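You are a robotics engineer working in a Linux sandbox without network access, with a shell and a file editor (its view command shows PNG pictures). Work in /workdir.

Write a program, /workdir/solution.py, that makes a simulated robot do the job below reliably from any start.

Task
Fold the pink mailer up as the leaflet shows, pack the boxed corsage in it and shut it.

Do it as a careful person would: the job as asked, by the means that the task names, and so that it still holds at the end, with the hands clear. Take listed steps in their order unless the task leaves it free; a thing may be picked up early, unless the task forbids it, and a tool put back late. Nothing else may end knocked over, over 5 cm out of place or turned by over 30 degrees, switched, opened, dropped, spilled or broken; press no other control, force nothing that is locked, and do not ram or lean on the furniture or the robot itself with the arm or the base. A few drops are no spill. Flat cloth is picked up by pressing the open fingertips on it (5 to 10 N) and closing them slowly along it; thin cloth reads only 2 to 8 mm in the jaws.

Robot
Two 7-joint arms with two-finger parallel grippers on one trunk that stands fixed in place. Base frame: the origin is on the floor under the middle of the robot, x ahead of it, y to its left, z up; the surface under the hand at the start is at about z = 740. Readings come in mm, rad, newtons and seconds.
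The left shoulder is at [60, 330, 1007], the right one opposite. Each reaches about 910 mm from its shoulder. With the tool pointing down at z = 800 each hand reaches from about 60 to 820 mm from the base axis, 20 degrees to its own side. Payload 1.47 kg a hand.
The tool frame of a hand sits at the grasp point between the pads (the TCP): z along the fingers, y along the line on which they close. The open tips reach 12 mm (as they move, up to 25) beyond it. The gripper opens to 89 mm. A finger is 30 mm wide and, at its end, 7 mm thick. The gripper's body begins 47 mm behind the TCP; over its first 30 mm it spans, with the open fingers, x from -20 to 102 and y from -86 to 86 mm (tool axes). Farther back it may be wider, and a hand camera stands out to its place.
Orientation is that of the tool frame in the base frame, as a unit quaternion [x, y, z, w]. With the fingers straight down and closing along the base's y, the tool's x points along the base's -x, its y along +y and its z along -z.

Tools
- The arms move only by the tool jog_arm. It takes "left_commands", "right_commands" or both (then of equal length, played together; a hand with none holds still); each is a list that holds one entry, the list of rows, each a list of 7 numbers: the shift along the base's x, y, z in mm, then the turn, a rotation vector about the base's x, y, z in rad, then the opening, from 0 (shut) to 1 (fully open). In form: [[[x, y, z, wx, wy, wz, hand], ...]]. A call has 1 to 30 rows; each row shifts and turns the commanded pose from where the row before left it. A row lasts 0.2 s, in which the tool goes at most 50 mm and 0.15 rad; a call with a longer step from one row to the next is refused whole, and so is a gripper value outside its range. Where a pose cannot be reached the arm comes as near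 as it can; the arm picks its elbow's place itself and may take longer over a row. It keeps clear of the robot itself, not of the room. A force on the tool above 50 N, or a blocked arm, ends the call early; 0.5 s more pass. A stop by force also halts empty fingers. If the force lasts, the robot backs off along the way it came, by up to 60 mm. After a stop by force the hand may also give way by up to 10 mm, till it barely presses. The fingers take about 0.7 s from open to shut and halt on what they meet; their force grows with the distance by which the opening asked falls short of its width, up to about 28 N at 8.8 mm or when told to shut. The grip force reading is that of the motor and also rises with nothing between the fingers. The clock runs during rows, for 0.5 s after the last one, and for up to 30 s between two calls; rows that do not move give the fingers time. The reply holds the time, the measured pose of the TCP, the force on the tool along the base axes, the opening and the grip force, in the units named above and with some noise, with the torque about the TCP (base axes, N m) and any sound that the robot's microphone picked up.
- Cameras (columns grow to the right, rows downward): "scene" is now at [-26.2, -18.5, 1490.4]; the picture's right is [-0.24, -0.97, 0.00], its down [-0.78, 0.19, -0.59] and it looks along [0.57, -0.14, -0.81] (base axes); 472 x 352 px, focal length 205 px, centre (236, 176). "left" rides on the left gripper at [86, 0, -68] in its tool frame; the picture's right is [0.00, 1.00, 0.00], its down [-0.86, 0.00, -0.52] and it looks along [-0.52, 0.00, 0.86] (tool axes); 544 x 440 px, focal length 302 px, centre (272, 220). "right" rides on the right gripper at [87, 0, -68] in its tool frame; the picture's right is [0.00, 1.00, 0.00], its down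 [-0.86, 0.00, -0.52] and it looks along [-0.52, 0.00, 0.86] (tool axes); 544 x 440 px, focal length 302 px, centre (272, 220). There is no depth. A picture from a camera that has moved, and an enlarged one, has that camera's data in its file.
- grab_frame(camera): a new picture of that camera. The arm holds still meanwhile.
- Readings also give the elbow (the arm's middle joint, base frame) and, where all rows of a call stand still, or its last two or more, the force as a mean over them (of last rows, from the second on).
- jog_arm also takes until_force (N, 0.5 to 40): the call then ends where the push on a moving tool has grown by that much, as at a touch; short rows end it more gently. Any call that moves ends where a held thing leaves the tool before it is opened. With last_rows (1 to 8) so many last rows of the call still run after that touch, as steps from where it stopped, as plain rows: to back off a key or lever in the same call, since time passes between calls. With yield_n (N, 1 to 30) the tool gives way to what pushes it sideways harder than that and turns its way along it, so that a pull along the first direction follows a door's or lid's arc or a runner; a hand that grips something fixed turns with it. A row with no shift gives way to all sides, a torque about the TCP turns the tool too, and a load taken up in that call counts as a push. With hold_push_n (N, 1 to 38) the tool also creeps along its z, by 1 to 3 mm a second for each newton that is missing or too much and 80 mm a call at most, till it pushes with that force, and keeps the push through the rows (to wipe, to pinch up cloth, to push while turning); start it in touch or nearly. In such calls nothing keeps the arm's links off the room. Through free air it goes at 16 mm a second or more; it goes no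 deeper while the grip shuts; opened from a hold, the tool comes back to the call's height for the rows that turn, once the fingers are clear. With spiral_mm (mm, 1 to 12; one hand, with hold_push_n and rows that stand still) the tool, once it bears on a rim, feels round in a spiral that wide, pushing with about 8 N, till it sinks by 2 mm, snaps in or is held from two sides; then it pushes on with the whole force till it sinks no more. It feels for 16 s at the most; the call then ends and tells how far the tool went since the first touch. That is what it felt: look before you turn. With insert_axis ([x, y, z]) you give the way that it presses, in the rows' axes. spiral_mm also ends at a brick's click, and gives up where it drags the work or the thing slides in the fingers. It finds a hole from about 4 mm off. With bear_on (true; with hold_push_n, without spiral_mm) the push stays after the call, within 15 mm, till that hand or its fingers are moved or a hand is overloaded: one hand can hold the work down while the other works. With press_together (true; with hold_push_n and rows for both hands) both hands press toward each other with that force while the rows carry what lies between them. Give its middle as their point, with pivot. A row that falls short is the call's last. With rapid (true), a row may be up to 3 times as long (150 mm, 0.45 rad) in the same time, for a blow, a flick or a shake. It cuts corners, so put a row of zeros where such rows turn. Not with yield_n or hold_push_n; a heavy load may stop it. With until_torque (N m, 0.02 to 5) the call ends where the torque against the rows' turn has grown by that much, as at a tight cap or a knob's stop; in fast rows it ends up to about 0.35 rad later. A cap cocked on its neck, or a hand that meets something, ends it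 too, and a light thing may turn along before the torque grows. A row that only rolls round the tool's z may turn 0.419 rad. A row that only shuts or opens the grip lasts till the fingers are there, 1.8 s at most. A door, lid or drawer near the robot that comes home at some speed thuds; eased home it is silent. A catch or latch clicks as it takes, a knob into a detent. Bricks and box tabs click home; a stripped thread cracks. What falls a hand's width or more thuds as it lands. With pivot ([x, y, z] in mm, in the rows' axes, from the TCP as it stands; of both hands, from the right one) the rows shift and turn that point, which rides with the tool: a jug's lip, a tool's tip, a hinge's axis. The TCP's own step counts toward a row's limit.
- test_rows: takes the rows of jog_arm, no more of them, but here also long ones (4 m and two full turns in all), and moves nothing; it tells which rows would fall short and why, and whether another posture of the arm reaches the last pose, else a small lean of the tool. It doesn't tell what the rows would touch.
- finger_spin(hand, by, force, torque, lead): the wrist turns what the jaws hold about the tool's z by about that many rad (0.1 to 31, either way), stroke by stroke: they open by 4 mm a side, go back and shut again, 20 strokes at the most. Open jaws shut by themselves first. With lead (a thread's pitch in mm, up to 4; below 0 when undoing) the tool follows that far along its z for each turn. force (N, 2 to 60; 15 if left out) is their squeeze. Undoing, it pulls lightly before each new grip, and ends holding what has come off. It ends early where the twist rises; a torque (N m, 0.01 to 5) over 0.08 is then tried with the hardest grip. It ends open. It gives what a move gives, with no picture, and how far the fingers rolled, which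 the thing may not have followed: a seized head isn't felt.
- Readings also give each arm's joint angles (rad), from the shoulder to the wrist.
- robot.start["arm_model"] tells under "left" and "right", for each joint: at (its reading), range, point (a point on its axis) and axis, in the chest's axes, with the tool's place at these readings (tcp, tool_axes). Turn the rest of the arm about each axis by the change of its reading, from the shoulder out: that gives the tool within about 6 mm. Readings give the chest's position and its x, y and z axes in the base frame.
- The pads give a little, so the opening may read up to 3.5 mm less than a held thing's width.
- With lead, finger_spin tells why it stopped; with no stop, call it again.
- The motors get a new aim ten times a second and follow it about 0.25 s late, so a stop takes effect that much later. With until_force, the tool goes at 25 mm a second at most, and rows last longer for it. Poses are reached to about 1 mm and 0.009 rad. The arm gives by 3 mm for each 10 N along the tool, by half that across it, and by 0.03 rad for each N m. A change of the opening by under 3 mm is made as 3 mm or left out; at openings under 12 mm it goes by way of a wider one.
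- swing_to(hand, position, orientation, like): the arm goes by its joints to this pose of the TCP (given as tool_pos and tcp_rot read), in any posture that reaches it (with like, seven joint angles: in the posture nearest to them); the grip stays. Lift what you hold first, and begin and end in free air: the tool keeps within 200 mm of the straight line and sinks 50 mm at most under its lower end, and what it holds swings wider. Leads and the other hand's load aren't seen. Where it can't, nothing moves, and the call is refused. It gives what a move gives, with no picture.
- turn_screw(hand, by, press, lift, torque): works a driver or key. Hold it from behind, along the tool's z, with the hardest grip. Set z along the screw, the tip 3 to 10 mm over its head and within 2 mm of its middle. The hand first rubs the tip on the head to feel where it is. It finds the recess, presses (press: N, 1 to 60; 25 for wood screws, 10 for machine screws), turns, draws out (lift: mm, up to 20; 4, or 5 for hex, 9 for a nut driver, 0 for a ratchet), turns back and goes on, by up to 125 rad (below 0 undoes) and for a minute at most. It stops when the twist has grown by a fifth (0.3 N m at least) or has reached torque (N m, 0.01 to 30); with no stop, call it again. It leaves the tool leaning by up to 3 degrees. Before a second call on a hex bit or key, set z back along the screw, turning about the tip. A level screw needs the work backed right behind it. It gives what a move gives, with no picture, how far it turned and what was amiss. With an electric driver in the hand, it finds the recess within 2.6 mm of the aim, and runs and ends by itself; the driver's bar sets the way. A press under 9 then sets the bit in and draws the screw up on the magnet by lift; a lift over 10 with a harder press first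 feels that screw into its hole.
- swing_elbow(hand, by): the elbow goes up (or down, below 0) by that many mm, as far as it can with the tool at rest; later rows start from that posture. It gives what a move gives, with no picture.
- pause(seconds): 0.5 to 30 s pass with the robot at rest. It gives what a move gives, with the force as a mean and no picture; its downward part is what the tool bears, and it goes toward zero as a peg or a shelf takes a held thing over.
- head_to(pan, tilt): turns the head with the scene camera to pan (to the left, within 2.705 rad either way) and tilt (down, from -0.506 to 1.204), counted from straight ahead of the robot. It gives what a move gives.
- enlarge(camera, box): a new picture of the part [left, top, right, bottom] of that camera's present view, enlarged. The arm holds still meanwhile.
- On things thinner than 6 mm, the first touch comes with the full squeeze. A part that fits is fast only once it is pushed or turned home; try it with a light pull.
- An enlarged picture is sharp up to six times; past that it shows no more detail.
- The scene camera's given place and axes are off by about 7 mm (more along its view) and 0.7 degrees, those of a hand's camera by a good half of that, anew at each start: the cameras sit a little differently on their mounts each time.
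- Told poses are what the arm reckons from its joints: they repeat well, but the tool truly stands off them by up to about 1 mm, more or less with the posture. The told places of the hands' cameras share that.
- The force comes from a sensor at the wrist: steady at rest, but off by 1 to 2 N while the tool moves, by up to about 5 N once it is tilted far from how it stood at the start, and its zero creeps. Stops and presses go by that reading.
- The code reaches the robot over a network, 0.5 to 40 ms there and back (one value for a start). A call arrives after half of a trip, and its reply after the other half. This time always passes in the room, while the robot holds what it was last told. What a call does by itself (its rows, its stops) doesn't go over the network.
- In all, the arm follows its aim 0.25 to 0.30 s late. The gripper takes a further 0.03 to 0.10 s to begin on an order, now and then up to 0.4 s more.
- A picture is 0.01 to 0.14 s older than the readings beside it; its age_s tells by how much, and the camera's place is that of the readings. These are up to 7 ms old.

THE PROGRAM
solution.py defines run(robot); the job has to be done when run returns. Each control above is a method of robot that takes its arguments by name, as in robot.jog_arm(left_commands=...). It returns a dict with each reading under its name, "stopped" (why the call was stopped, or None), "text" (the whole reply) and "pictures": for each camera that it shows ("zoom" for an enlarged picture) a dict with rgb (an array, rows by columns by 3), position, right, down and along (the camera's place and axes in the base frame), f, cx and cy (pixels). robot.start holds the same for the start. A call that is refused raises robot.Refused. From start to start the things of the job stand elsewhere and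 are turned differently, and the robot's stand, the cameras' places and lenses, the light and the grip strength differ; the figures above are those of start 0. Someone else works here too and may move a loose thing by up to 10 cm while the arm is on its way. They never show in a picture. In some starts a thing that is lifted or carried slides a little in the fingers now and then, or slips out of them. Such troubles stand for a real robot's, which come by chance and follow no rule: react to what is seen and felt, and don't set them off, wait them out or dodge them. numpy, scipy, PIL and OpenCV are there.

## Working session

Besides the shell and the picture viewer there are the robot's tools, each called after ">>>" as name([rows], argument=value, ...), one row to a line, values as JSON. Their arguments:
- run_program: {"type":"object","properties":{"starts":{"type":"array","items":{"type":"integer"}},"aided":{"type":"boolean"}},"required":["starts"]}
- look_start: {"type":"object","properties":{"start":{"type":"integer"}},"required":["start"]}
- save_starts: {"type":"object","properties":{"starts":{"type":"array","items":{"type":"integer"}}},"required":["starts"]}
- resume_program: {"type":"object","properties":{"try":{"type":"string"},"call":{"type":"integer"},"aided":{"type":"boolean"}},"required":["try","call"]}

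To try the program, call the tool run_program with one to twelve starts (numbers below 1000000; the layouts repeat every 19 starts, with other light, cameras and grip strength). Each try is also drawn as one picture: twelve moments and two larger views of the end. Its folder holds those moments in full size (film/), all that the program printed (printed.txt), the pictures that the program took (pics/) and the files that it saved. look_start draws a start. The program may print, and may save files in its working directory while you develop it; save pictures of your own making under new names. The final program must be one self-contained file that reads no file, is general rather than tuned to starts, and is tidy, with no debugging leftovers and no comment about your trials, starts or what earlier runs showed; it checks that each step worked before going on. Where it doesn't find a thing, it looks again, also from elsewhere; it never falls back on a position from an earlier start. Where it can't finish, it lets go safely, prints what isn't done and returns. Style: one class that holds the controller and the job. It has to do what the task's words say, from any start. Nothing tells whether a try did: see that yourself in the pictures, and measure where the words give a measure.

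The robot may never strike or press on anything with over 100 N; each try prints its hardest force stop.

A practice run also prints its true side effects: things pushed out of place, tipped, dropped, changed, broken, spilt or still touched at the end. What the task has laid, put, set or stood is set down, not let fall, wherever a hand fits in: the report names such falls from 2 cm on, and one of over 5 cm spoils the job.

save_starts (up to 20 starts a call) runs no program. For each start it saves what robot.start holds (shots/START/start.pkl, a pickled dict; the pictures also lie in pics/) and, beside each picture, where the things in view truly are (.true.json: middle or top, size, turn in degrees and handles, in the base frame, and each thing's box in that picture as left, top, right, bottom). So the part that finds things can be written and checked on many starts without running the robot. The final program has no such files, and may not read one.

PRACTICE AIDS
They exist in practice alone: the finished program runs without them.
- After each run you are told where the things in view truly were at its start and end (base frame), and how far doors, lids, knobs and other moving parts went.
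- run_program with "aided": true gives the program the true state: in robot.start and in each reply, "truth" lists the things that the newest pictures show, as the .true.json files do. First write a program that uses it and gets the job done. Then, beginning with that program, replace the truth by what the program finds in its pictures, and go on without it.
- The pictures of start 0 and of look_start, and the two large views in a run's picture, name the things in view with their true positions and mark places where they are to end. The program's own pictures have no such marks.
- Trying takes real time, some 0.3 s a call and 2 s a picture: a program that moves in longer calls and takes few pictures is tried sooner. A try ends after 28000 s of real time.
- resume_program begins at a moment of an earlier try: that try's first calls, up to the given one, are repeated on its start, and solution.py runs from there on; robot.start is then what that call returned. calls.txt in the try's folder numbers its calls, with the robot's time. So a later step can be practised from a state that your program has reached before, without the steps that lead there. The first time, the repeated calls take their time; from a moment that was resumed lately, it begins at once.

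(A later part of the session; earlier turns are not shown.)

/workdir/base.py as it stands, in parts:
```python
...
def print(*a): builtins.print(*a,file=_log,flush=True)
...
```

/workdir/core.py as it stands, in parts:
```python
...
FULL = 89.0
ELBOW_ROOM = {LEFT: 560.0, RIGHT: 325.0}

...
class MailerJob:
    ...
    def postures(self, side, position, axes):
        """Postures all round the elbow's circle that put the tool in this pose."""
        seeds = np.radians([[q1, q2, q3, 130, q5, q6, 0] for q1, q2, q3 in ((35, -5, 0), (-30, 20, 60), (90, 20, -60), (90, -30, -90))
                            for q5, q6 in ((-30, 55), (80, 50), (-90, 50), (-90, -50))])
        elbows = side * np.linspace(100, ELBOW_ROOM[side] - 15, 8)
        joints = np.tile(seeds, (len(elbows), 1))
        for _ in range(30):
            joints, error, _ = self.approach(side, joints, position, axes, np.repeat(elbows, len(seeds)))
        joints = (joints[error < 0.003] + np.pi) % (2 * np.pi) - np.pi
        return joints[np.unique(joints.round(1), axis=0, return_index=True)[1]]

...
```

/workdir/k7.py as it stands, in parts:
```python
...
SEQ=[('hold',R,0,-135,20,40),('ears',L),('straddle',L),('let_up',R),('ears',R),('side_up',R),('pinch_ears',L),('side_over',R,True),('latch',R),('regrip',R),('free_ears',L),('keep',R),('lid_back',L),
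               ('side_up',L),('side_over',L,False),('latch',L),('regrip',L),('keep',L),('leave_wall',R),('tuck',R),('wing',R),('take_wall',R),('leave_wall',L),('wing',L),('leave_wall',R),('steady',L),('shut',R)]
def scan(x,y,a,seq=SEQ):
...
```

View /workdir/pics/z.png

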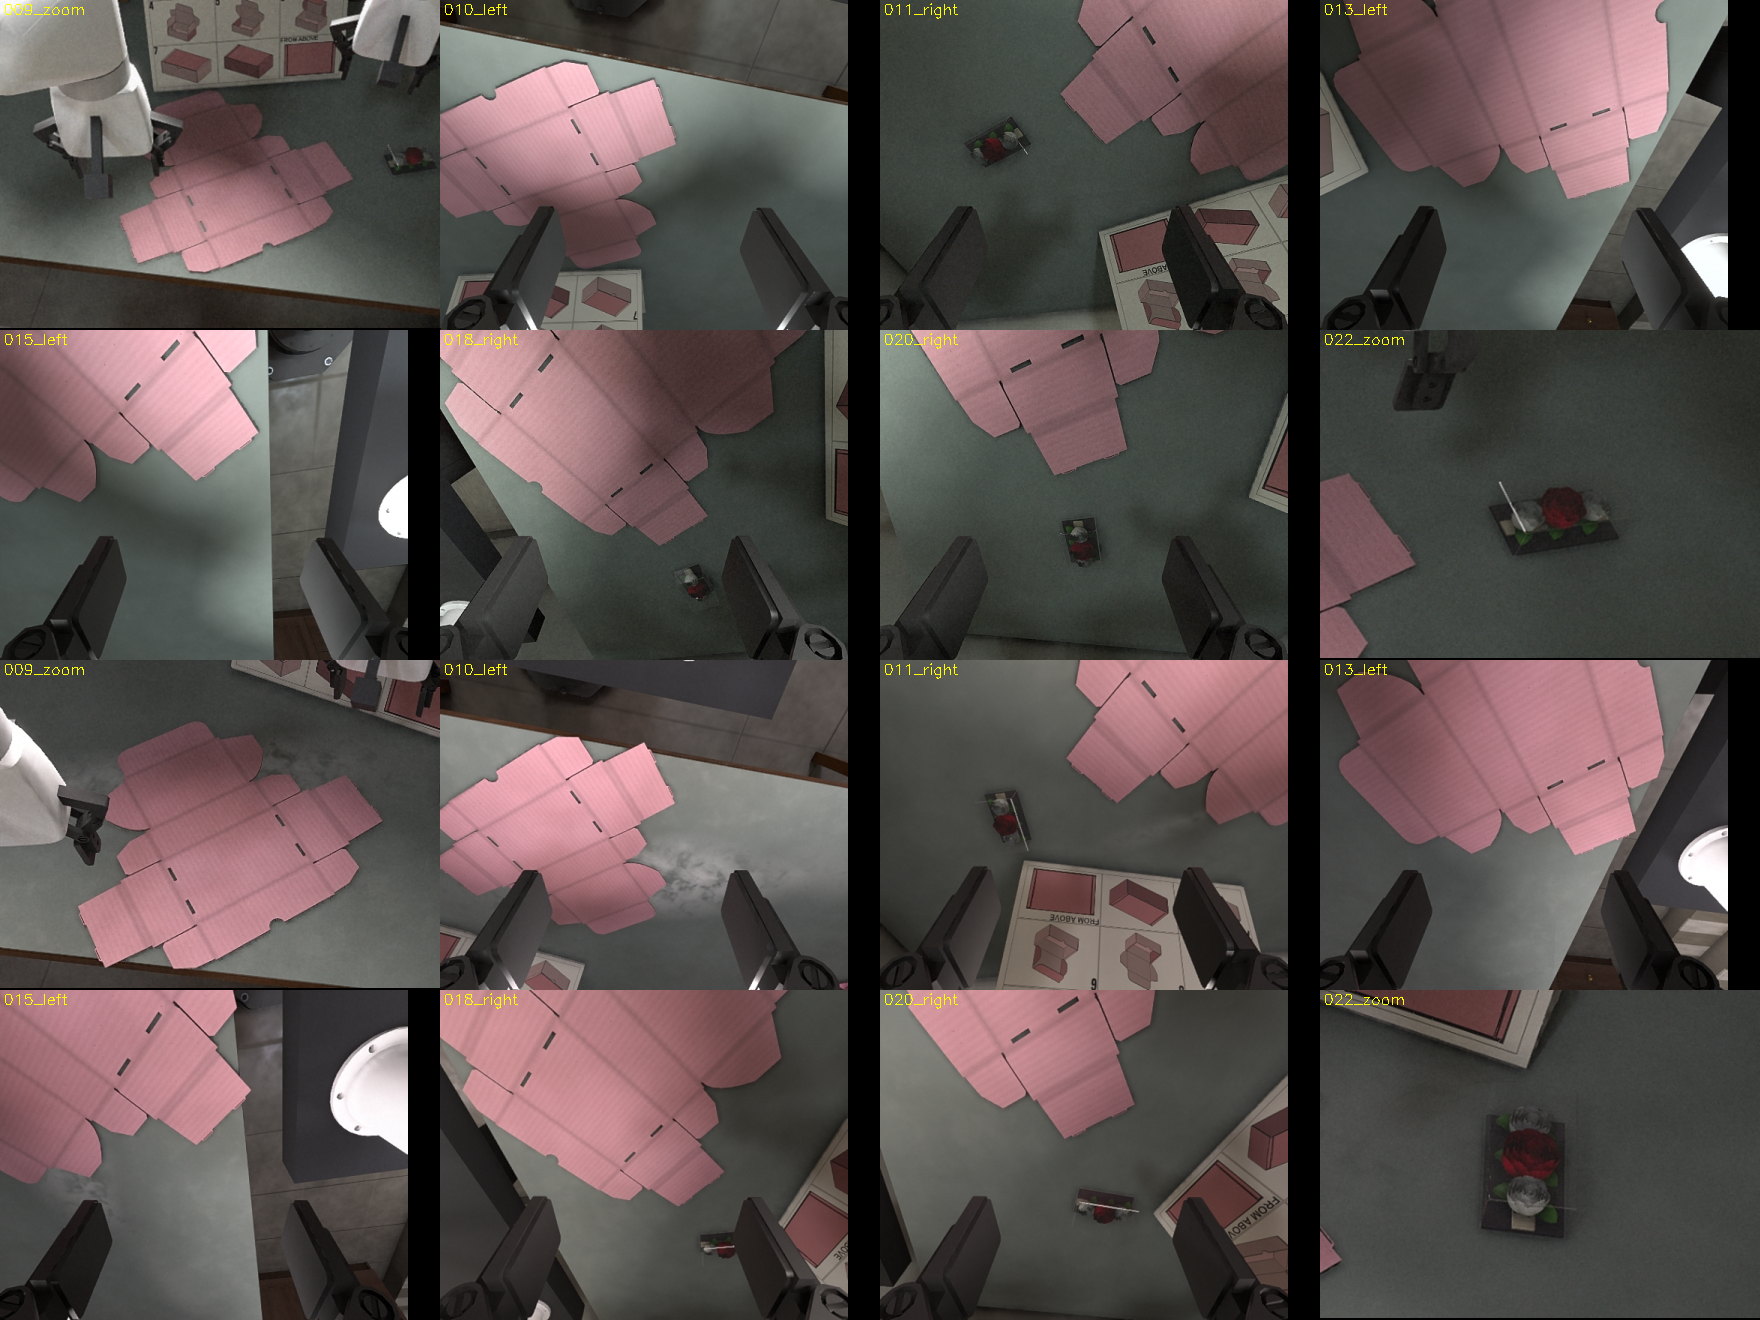

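```bash
cd /workdir && sed -i 's/ELBOW_ROOM = {LEFT: 560.0/ELBOW_ROOM = {LEFT: 700.0/; s/elbows = side \* np.linspace(100, ELBOW_ROOM\[side\] - 15, 8)/elbows = side * np.arange(100, min(ELBOW_ROOM[side], 600), 27)/' core.py && cat > k8.py <<'E'
from k7 import *
def row(ps,seq):
    for k,p in enumerate(ps):
        o=scan(*p,seq)
        if not k: print(' '*16,*[f'{n[:7]+n[-1]:>9s}' for n,_,_ in o])
        print(f'{str(p):16s}',*[f'{v:6.2f}/{c:<2d}' for _,v,c in o],flush=True)
row([(x,y,a) for x in (395,425) for y in (60,100,140) for a in (-15,0,15,30)],[('lid_back',L),('side_up',L),('side_over',L,False),('latch',L),('regrip',L),('take_wall',R)])
row([(x,y,a) for x in (410,435) for y in (190,215) for a in (-8,0,8)],SEQ[:10])
row([(x,y,a) for x in (400,420) for y in (130,155) for a in (-16,-8,0)],SEQ[19:])
E
python3 k8.py
```

```text
                  lid_bacL  side_upL  take_waR
(395, 60, -15)     0.76/6    0.47/4    0.50/18
(395, 60, 0)       0.82/4    0.57/3    0.58/9 
(395, 60, 15)      0.81/4    0.73/8    0.58/6 
(395, 60, 30)      0.54/16   1.10/0    0.56/14
(395, 100, -15)    0.72/6    0.52/4    0.54/19
(395, 100, 0)      0.70/4    0.53/6    0.32/14
(395, 100, 15)     0.82/4    0.74/6    0.30/6 
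(395, 100, 30)     0.58/15   1.27/0    0.48/10
(395, 140, -15)    0.76/4    0.75/2    0.25/18
(395, 140, 0)      0.69/6    0.51/4    0.26/13
(395, 140, 15)     0.75/5    0.72/6    0.28/10
(395, 140, 30)     0.70/15   1.22/0    0.30/8 
(425, 60, -15)     0.75/8    0.45/4    0.51/17
(425, 60, 0)       0.73/6    0.52/4    0.55/7 
(425, 60, 15)      0.55/2    0.67/10   0.54/3 
(425, 60, 30)      0.46/12   0.79/4    0.53/14
(425, 100, -15)    0.74/4    0.50/4    0.34/19
(425, 100, 0)      0.72/8    0.50/4    0.40/13
(425, 100, 15)     0.65/2    0.66/7    0.36/7 
(425, 100, 30)     0.62/17   0.93/0    0.41/9 
(425, 140, -15)    0.76/4    0.71/2    0.27/17
(425, 140, 0)      0.73/4    0.50/2    0.24/13
(425, 140, 15)     0.72/2    0.62/4    0.24/11
(425, 140, 30)     0.65/15   0.99/0    0.33/8 
                    holdRR    earsLL  straddlL    earsRR  side_upR
(410, 190, -8)     0.74/7    0.31/23   0.34/34   0.84/4    0.76/1 
(410, 190, 0)      0.61/8    0.45/28   0.35/32   0.77/8    0.63/1 
(410, 190, 8)      0.52/20   0.33/17   0.37/37   0.58/16   0.73/1 
(410, 215, -8)     0.74/5    0.28/20   0.34/36   0.85/4    0.81/1 
(410, 215, 0)      0.63/7    0.38/25   0.35/34   0.80/11   0.67/3 
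(410, 215, 8)      0.54/17   0.34/14   0.37/39   0.57/13   0.61/2 
(435, 190, -8)     0.68/6    0.29/22   0.30/34   0.82/6    0.69/1 
(435, 190, 0)      0.57/9    0.31/27   0.32/32   0.72/12   0.62/3 
(435, 190, 8)      0.49/21   0.35/19   0.33/38   0.49/15   0.66/1 
(435, 215, -8)     0.74/5    0.28/19   0.31/34   0.85/8    0.72/2 
(435, 215, 0)      0.57/16   0.32/23   0.32/32   0.72/9    0.58/2 
(435, 215, 8)      0.54/16   0.37/21   0.34/34   0.62/12   0.61/2 Traceback (most recent call last):
  File "/workdir/k8.py", line 9, in <module>
    row([(x,y,a) for x in (400,420) for y in (130,155) for a in (-16,-8,0)],SEQ[19:])
    ~~~^^^^^^^^^^^^^^^^^^^^^^^^^^^^^^^^^^^^^^^^^^^^^^^^^^^^^^^^^^^^^^^^^^^^^^^^^^^^^^
  File "/workdir/k8.py", line 4, in row
    o=scan(*p,seq)
  File "/workdir/k7.py", line 22, in scan
    j.do(*st)
    ~~~~^^^^^
  File "/workdir/k7.py", line 14, in do
    def do(s,n,*a): s.name=n; getattr(s,n)(*a)
                              ~~~~~~~~~~~~^^^^
  File "/workdir/core.py", line 565, in leave_wall
    self.ease(side, 0.5)
    ~~~~~~~~~^^^^^^^^^^^
  File "/workdir/core.py", line 261, in ease
    self.aim[side] = position + self.axes @ self.strain.pop(side), axes
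                                            ~~~~~~~~~~~~~~~^^^^^^
KeyError: 1
```

```bash
cd /workdir && for r in 024 049 066 071 072 074 075; do echo == $r; grep -hE "released|free|done|rolled|pinched|lid back|held|home|closed|30s" runs/${r}_start3/log.txt | sed 's/ [lr][bf]e=\(89\|9[01]\)//g; s/ [lr]\(iw\|ow\|wt\)=\(8[5-9]\|9[0-5]\)//g; s/ [bf]w=\(89\|9[01]\)//g; s/[lr]\[[^]]*\] F\[[^]]*\]//g' | cut -c1-150; done; cat runs/076_start2/pics/009_zoom.json
```

```text
== 024
[35 64s] free  w0 bw=28 fw=80 | d[0. 0.] -0.0 
[46 89s] back done bw=80 fw=80 lid=8 tf=2 | d[0. 0.] 0.0 
[62 119s] ears done bw=72 fw=75 lbe=82 lfe=80 lid=7 | d[0. 0.] 0.0 
[77 147s] ears done bw=73 fw=76 lbe=82 lfe=80 lid=7 rbe=82 rfe=81 | d[0. 0.] 0.0 
[84 161s] released bw=73 fw=76 lbe=82 lfe=80 lid=7 rbe=82 rfe=81 riw=27 | d[0.2 0.1] 0.0 
[87 167s] side free bw=73 fw=76 lbe=82 lfe=80 lid=7 rbe=82 rfe=81 riw=33 rwt=2 | d[0. 0.] 0.0 
[88 170s] rolled  w34 bw=73 fw=76 lbe=82 lfe=80 lid=7 rwt=14 | d[-0.1 -0.1] -0.1 
[91 174s] pinched  w31 bw=74 fw=76 lbe=82 lfe=80 lid=7 riw=116 rwt=30 | d[-0.1 -0.1] -0.1 
== 049
[59 125s] ears done bw=74 rfe=93 | d[0. 0.] 0.0 
[76 169s] ears done bw=74 fw=74 lfe=93 lid=7 rfe=93 | d[0. 0.] 0.0 
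[83 184s] released bw=73 fw=74 lbe=92 lfe=93 liw=28 rfe=93 | d[-0.  -2.3] 0.3 
[85 190s] side free bw=73 fw=74 lid=7 liw=36 low=33 rfe=93 | d[-0.  -2.3] 0.3 
STOP 86 stopped in row 3 (right hand): the held thing left the tool; the commanded pose is now the measured one
[89 195s] rolled  w34 fw=74 lbe=92 lfe=93 liw=78 lwt=12 | d[ 0.2 -0.3] -0.1 
[92 204s] pinched  w11  w3 liw=126 llw=-2 lwt=50 | d[1.5 1. ] -0.4 
== 066
[105 221s] pinched  w9  w3 lid=5 llw=-2 | d[-2.7 -1.8] 0.1 
== 071
[100 214] home [28.9 94.5 18.7] F [-1.  -6.  24.6] T [0.04, 1.18, 0.17] w 18.5 g 1.1 89.6 94.8 180.4 other [1.3 3.5 1.3] 
[102 218s] pinched  w9  w3 lid=5 llw=-2 | d[-1.6  0.3] 0.4 
[105 226s] freed  w9  w30 lid=5 llw=-2 | d[-2.1  1.3] 0.1 
[107 230s] pressed  w9 lid=5 | d[-1.2  0.6] 0.6 TILT1 
[110 237s] lid back  w0 bw=87 lid=-15 | d[-0.6  0.8] 0.4 
[117 247s] released bw=87 riw=28 | d[0.4 1.8] 0.2 
[119 253s] side free bw=87 lid=-15 riw=33 row=36 rwt=2 | d[0.8 1.6] 0.2 
[121 257s] rolled  w34 bw=87 riw=76 rwt=13 | d[-0.  -0.2] 0.0 
[123 264s] pinched  w9  w9 bw=88 riw=122 rwt=58 | d[ 2.4 -0.4] 1.1 
[129 272] home [ 27.5 -95.1  20.3] F [-0.2  4.  15. ] T [-0.01, 0.74, -0.18] w 18.5 g 0.1 89.7 80.5 180.1 other [ 1.7 -0.1 19.6] 
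[130 273] home [ 27.4 -95.   20.1] F [-1.4  2.3 18.5] T [0.01, 0.93, -0.1] w 18.5 g 0.1 89.6 80.8 180.3 other [ 2.1 -0.2 16.6] 
[131 274] home [ 27.7 -94.3  18.8] F [-1.8  1.5 20.1] T [0.01, 1.0, -0.08] w 18.5 g 0.0 89.6 92.2 180.4 other [ 1.5 -0.3 18.6] 
[132 276s] pinched  w9  w9 | d[ 1.2 -1.4] 0.4 
== 072
[141 290s] tuck held  w3  w9 lid=-15 | d[0. 0.] 0.0 TILT1 
[143 298s] tuck done  w40 lid=-24 tf=54 | d[-0.6  0.8] -0.2 
[151 313s] wing done lid=-24 rlw=87 tf=54 | d[0. 0.] 0.0 
== 074
[160 330s] plan left stay 1.74 best 1.46 [ -10.   38.  -25.  110.   62.  110. -133.] lid=-24 rlw=86 | d[-0.2  0.2] -0.2 
[167 347s] wing done lid=-24 llw=88 rlw=86 tf=53 | d[0. 0.] 0.0 
[174 355s] corsage held  w54 lid=-24 llw=88 rlw=86 tf=53 | d[0.2 3.2] 0.5 
== 075
[160 330s] plan left stay 1.74 best 1.46 [ -10.   38.  -25.  110.   62.  110. -133.] lid=-24 rlw=86 | d[-0.2  0.2] -0.2 
[167 347s] wing done lid=-24 llw=88 rlw=86 tf=53 | d[0. 0.] 0.0 
[174 355s] corsage held  w54 lid=-24 llw=88 rlw=86 tf=53 | d[0.2 3.2] 0.5 
[189 383s] closed  w0  w0 lid=88 llw=89 rlw=89 tf=92 | d[-0.6  0.2] -0.2 
[190 385s] home  w0  w0 lid=91 llw=89 rlw=89 tf=88 | d[-0.6  0.2] -0.2 
[193 394s] held  w0 lid=91 llw=89 rlw=89 tf=88 | d[-0.7  0.3] -0.1 
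[196 396s] free lid=91 llw=89 rlw=89 tf=88 | d[-0.5  0.4] -0.2 
[198 427s] 30s lid=91 llw=89 rlw=89 tf=88 | d[-0.5  0.4] -0.2 
{"position": [-28.6, 9.0, 1485.9], "right": [0.1217, -0.9926, 0.0], "down": [-0.835, -0.1024, -0.5407], "along": [0.5367, 0.0659, -0.8412], "f": 500.7, "cx": 230.5, "cy": 206.2, "age_s": 0.096}
```

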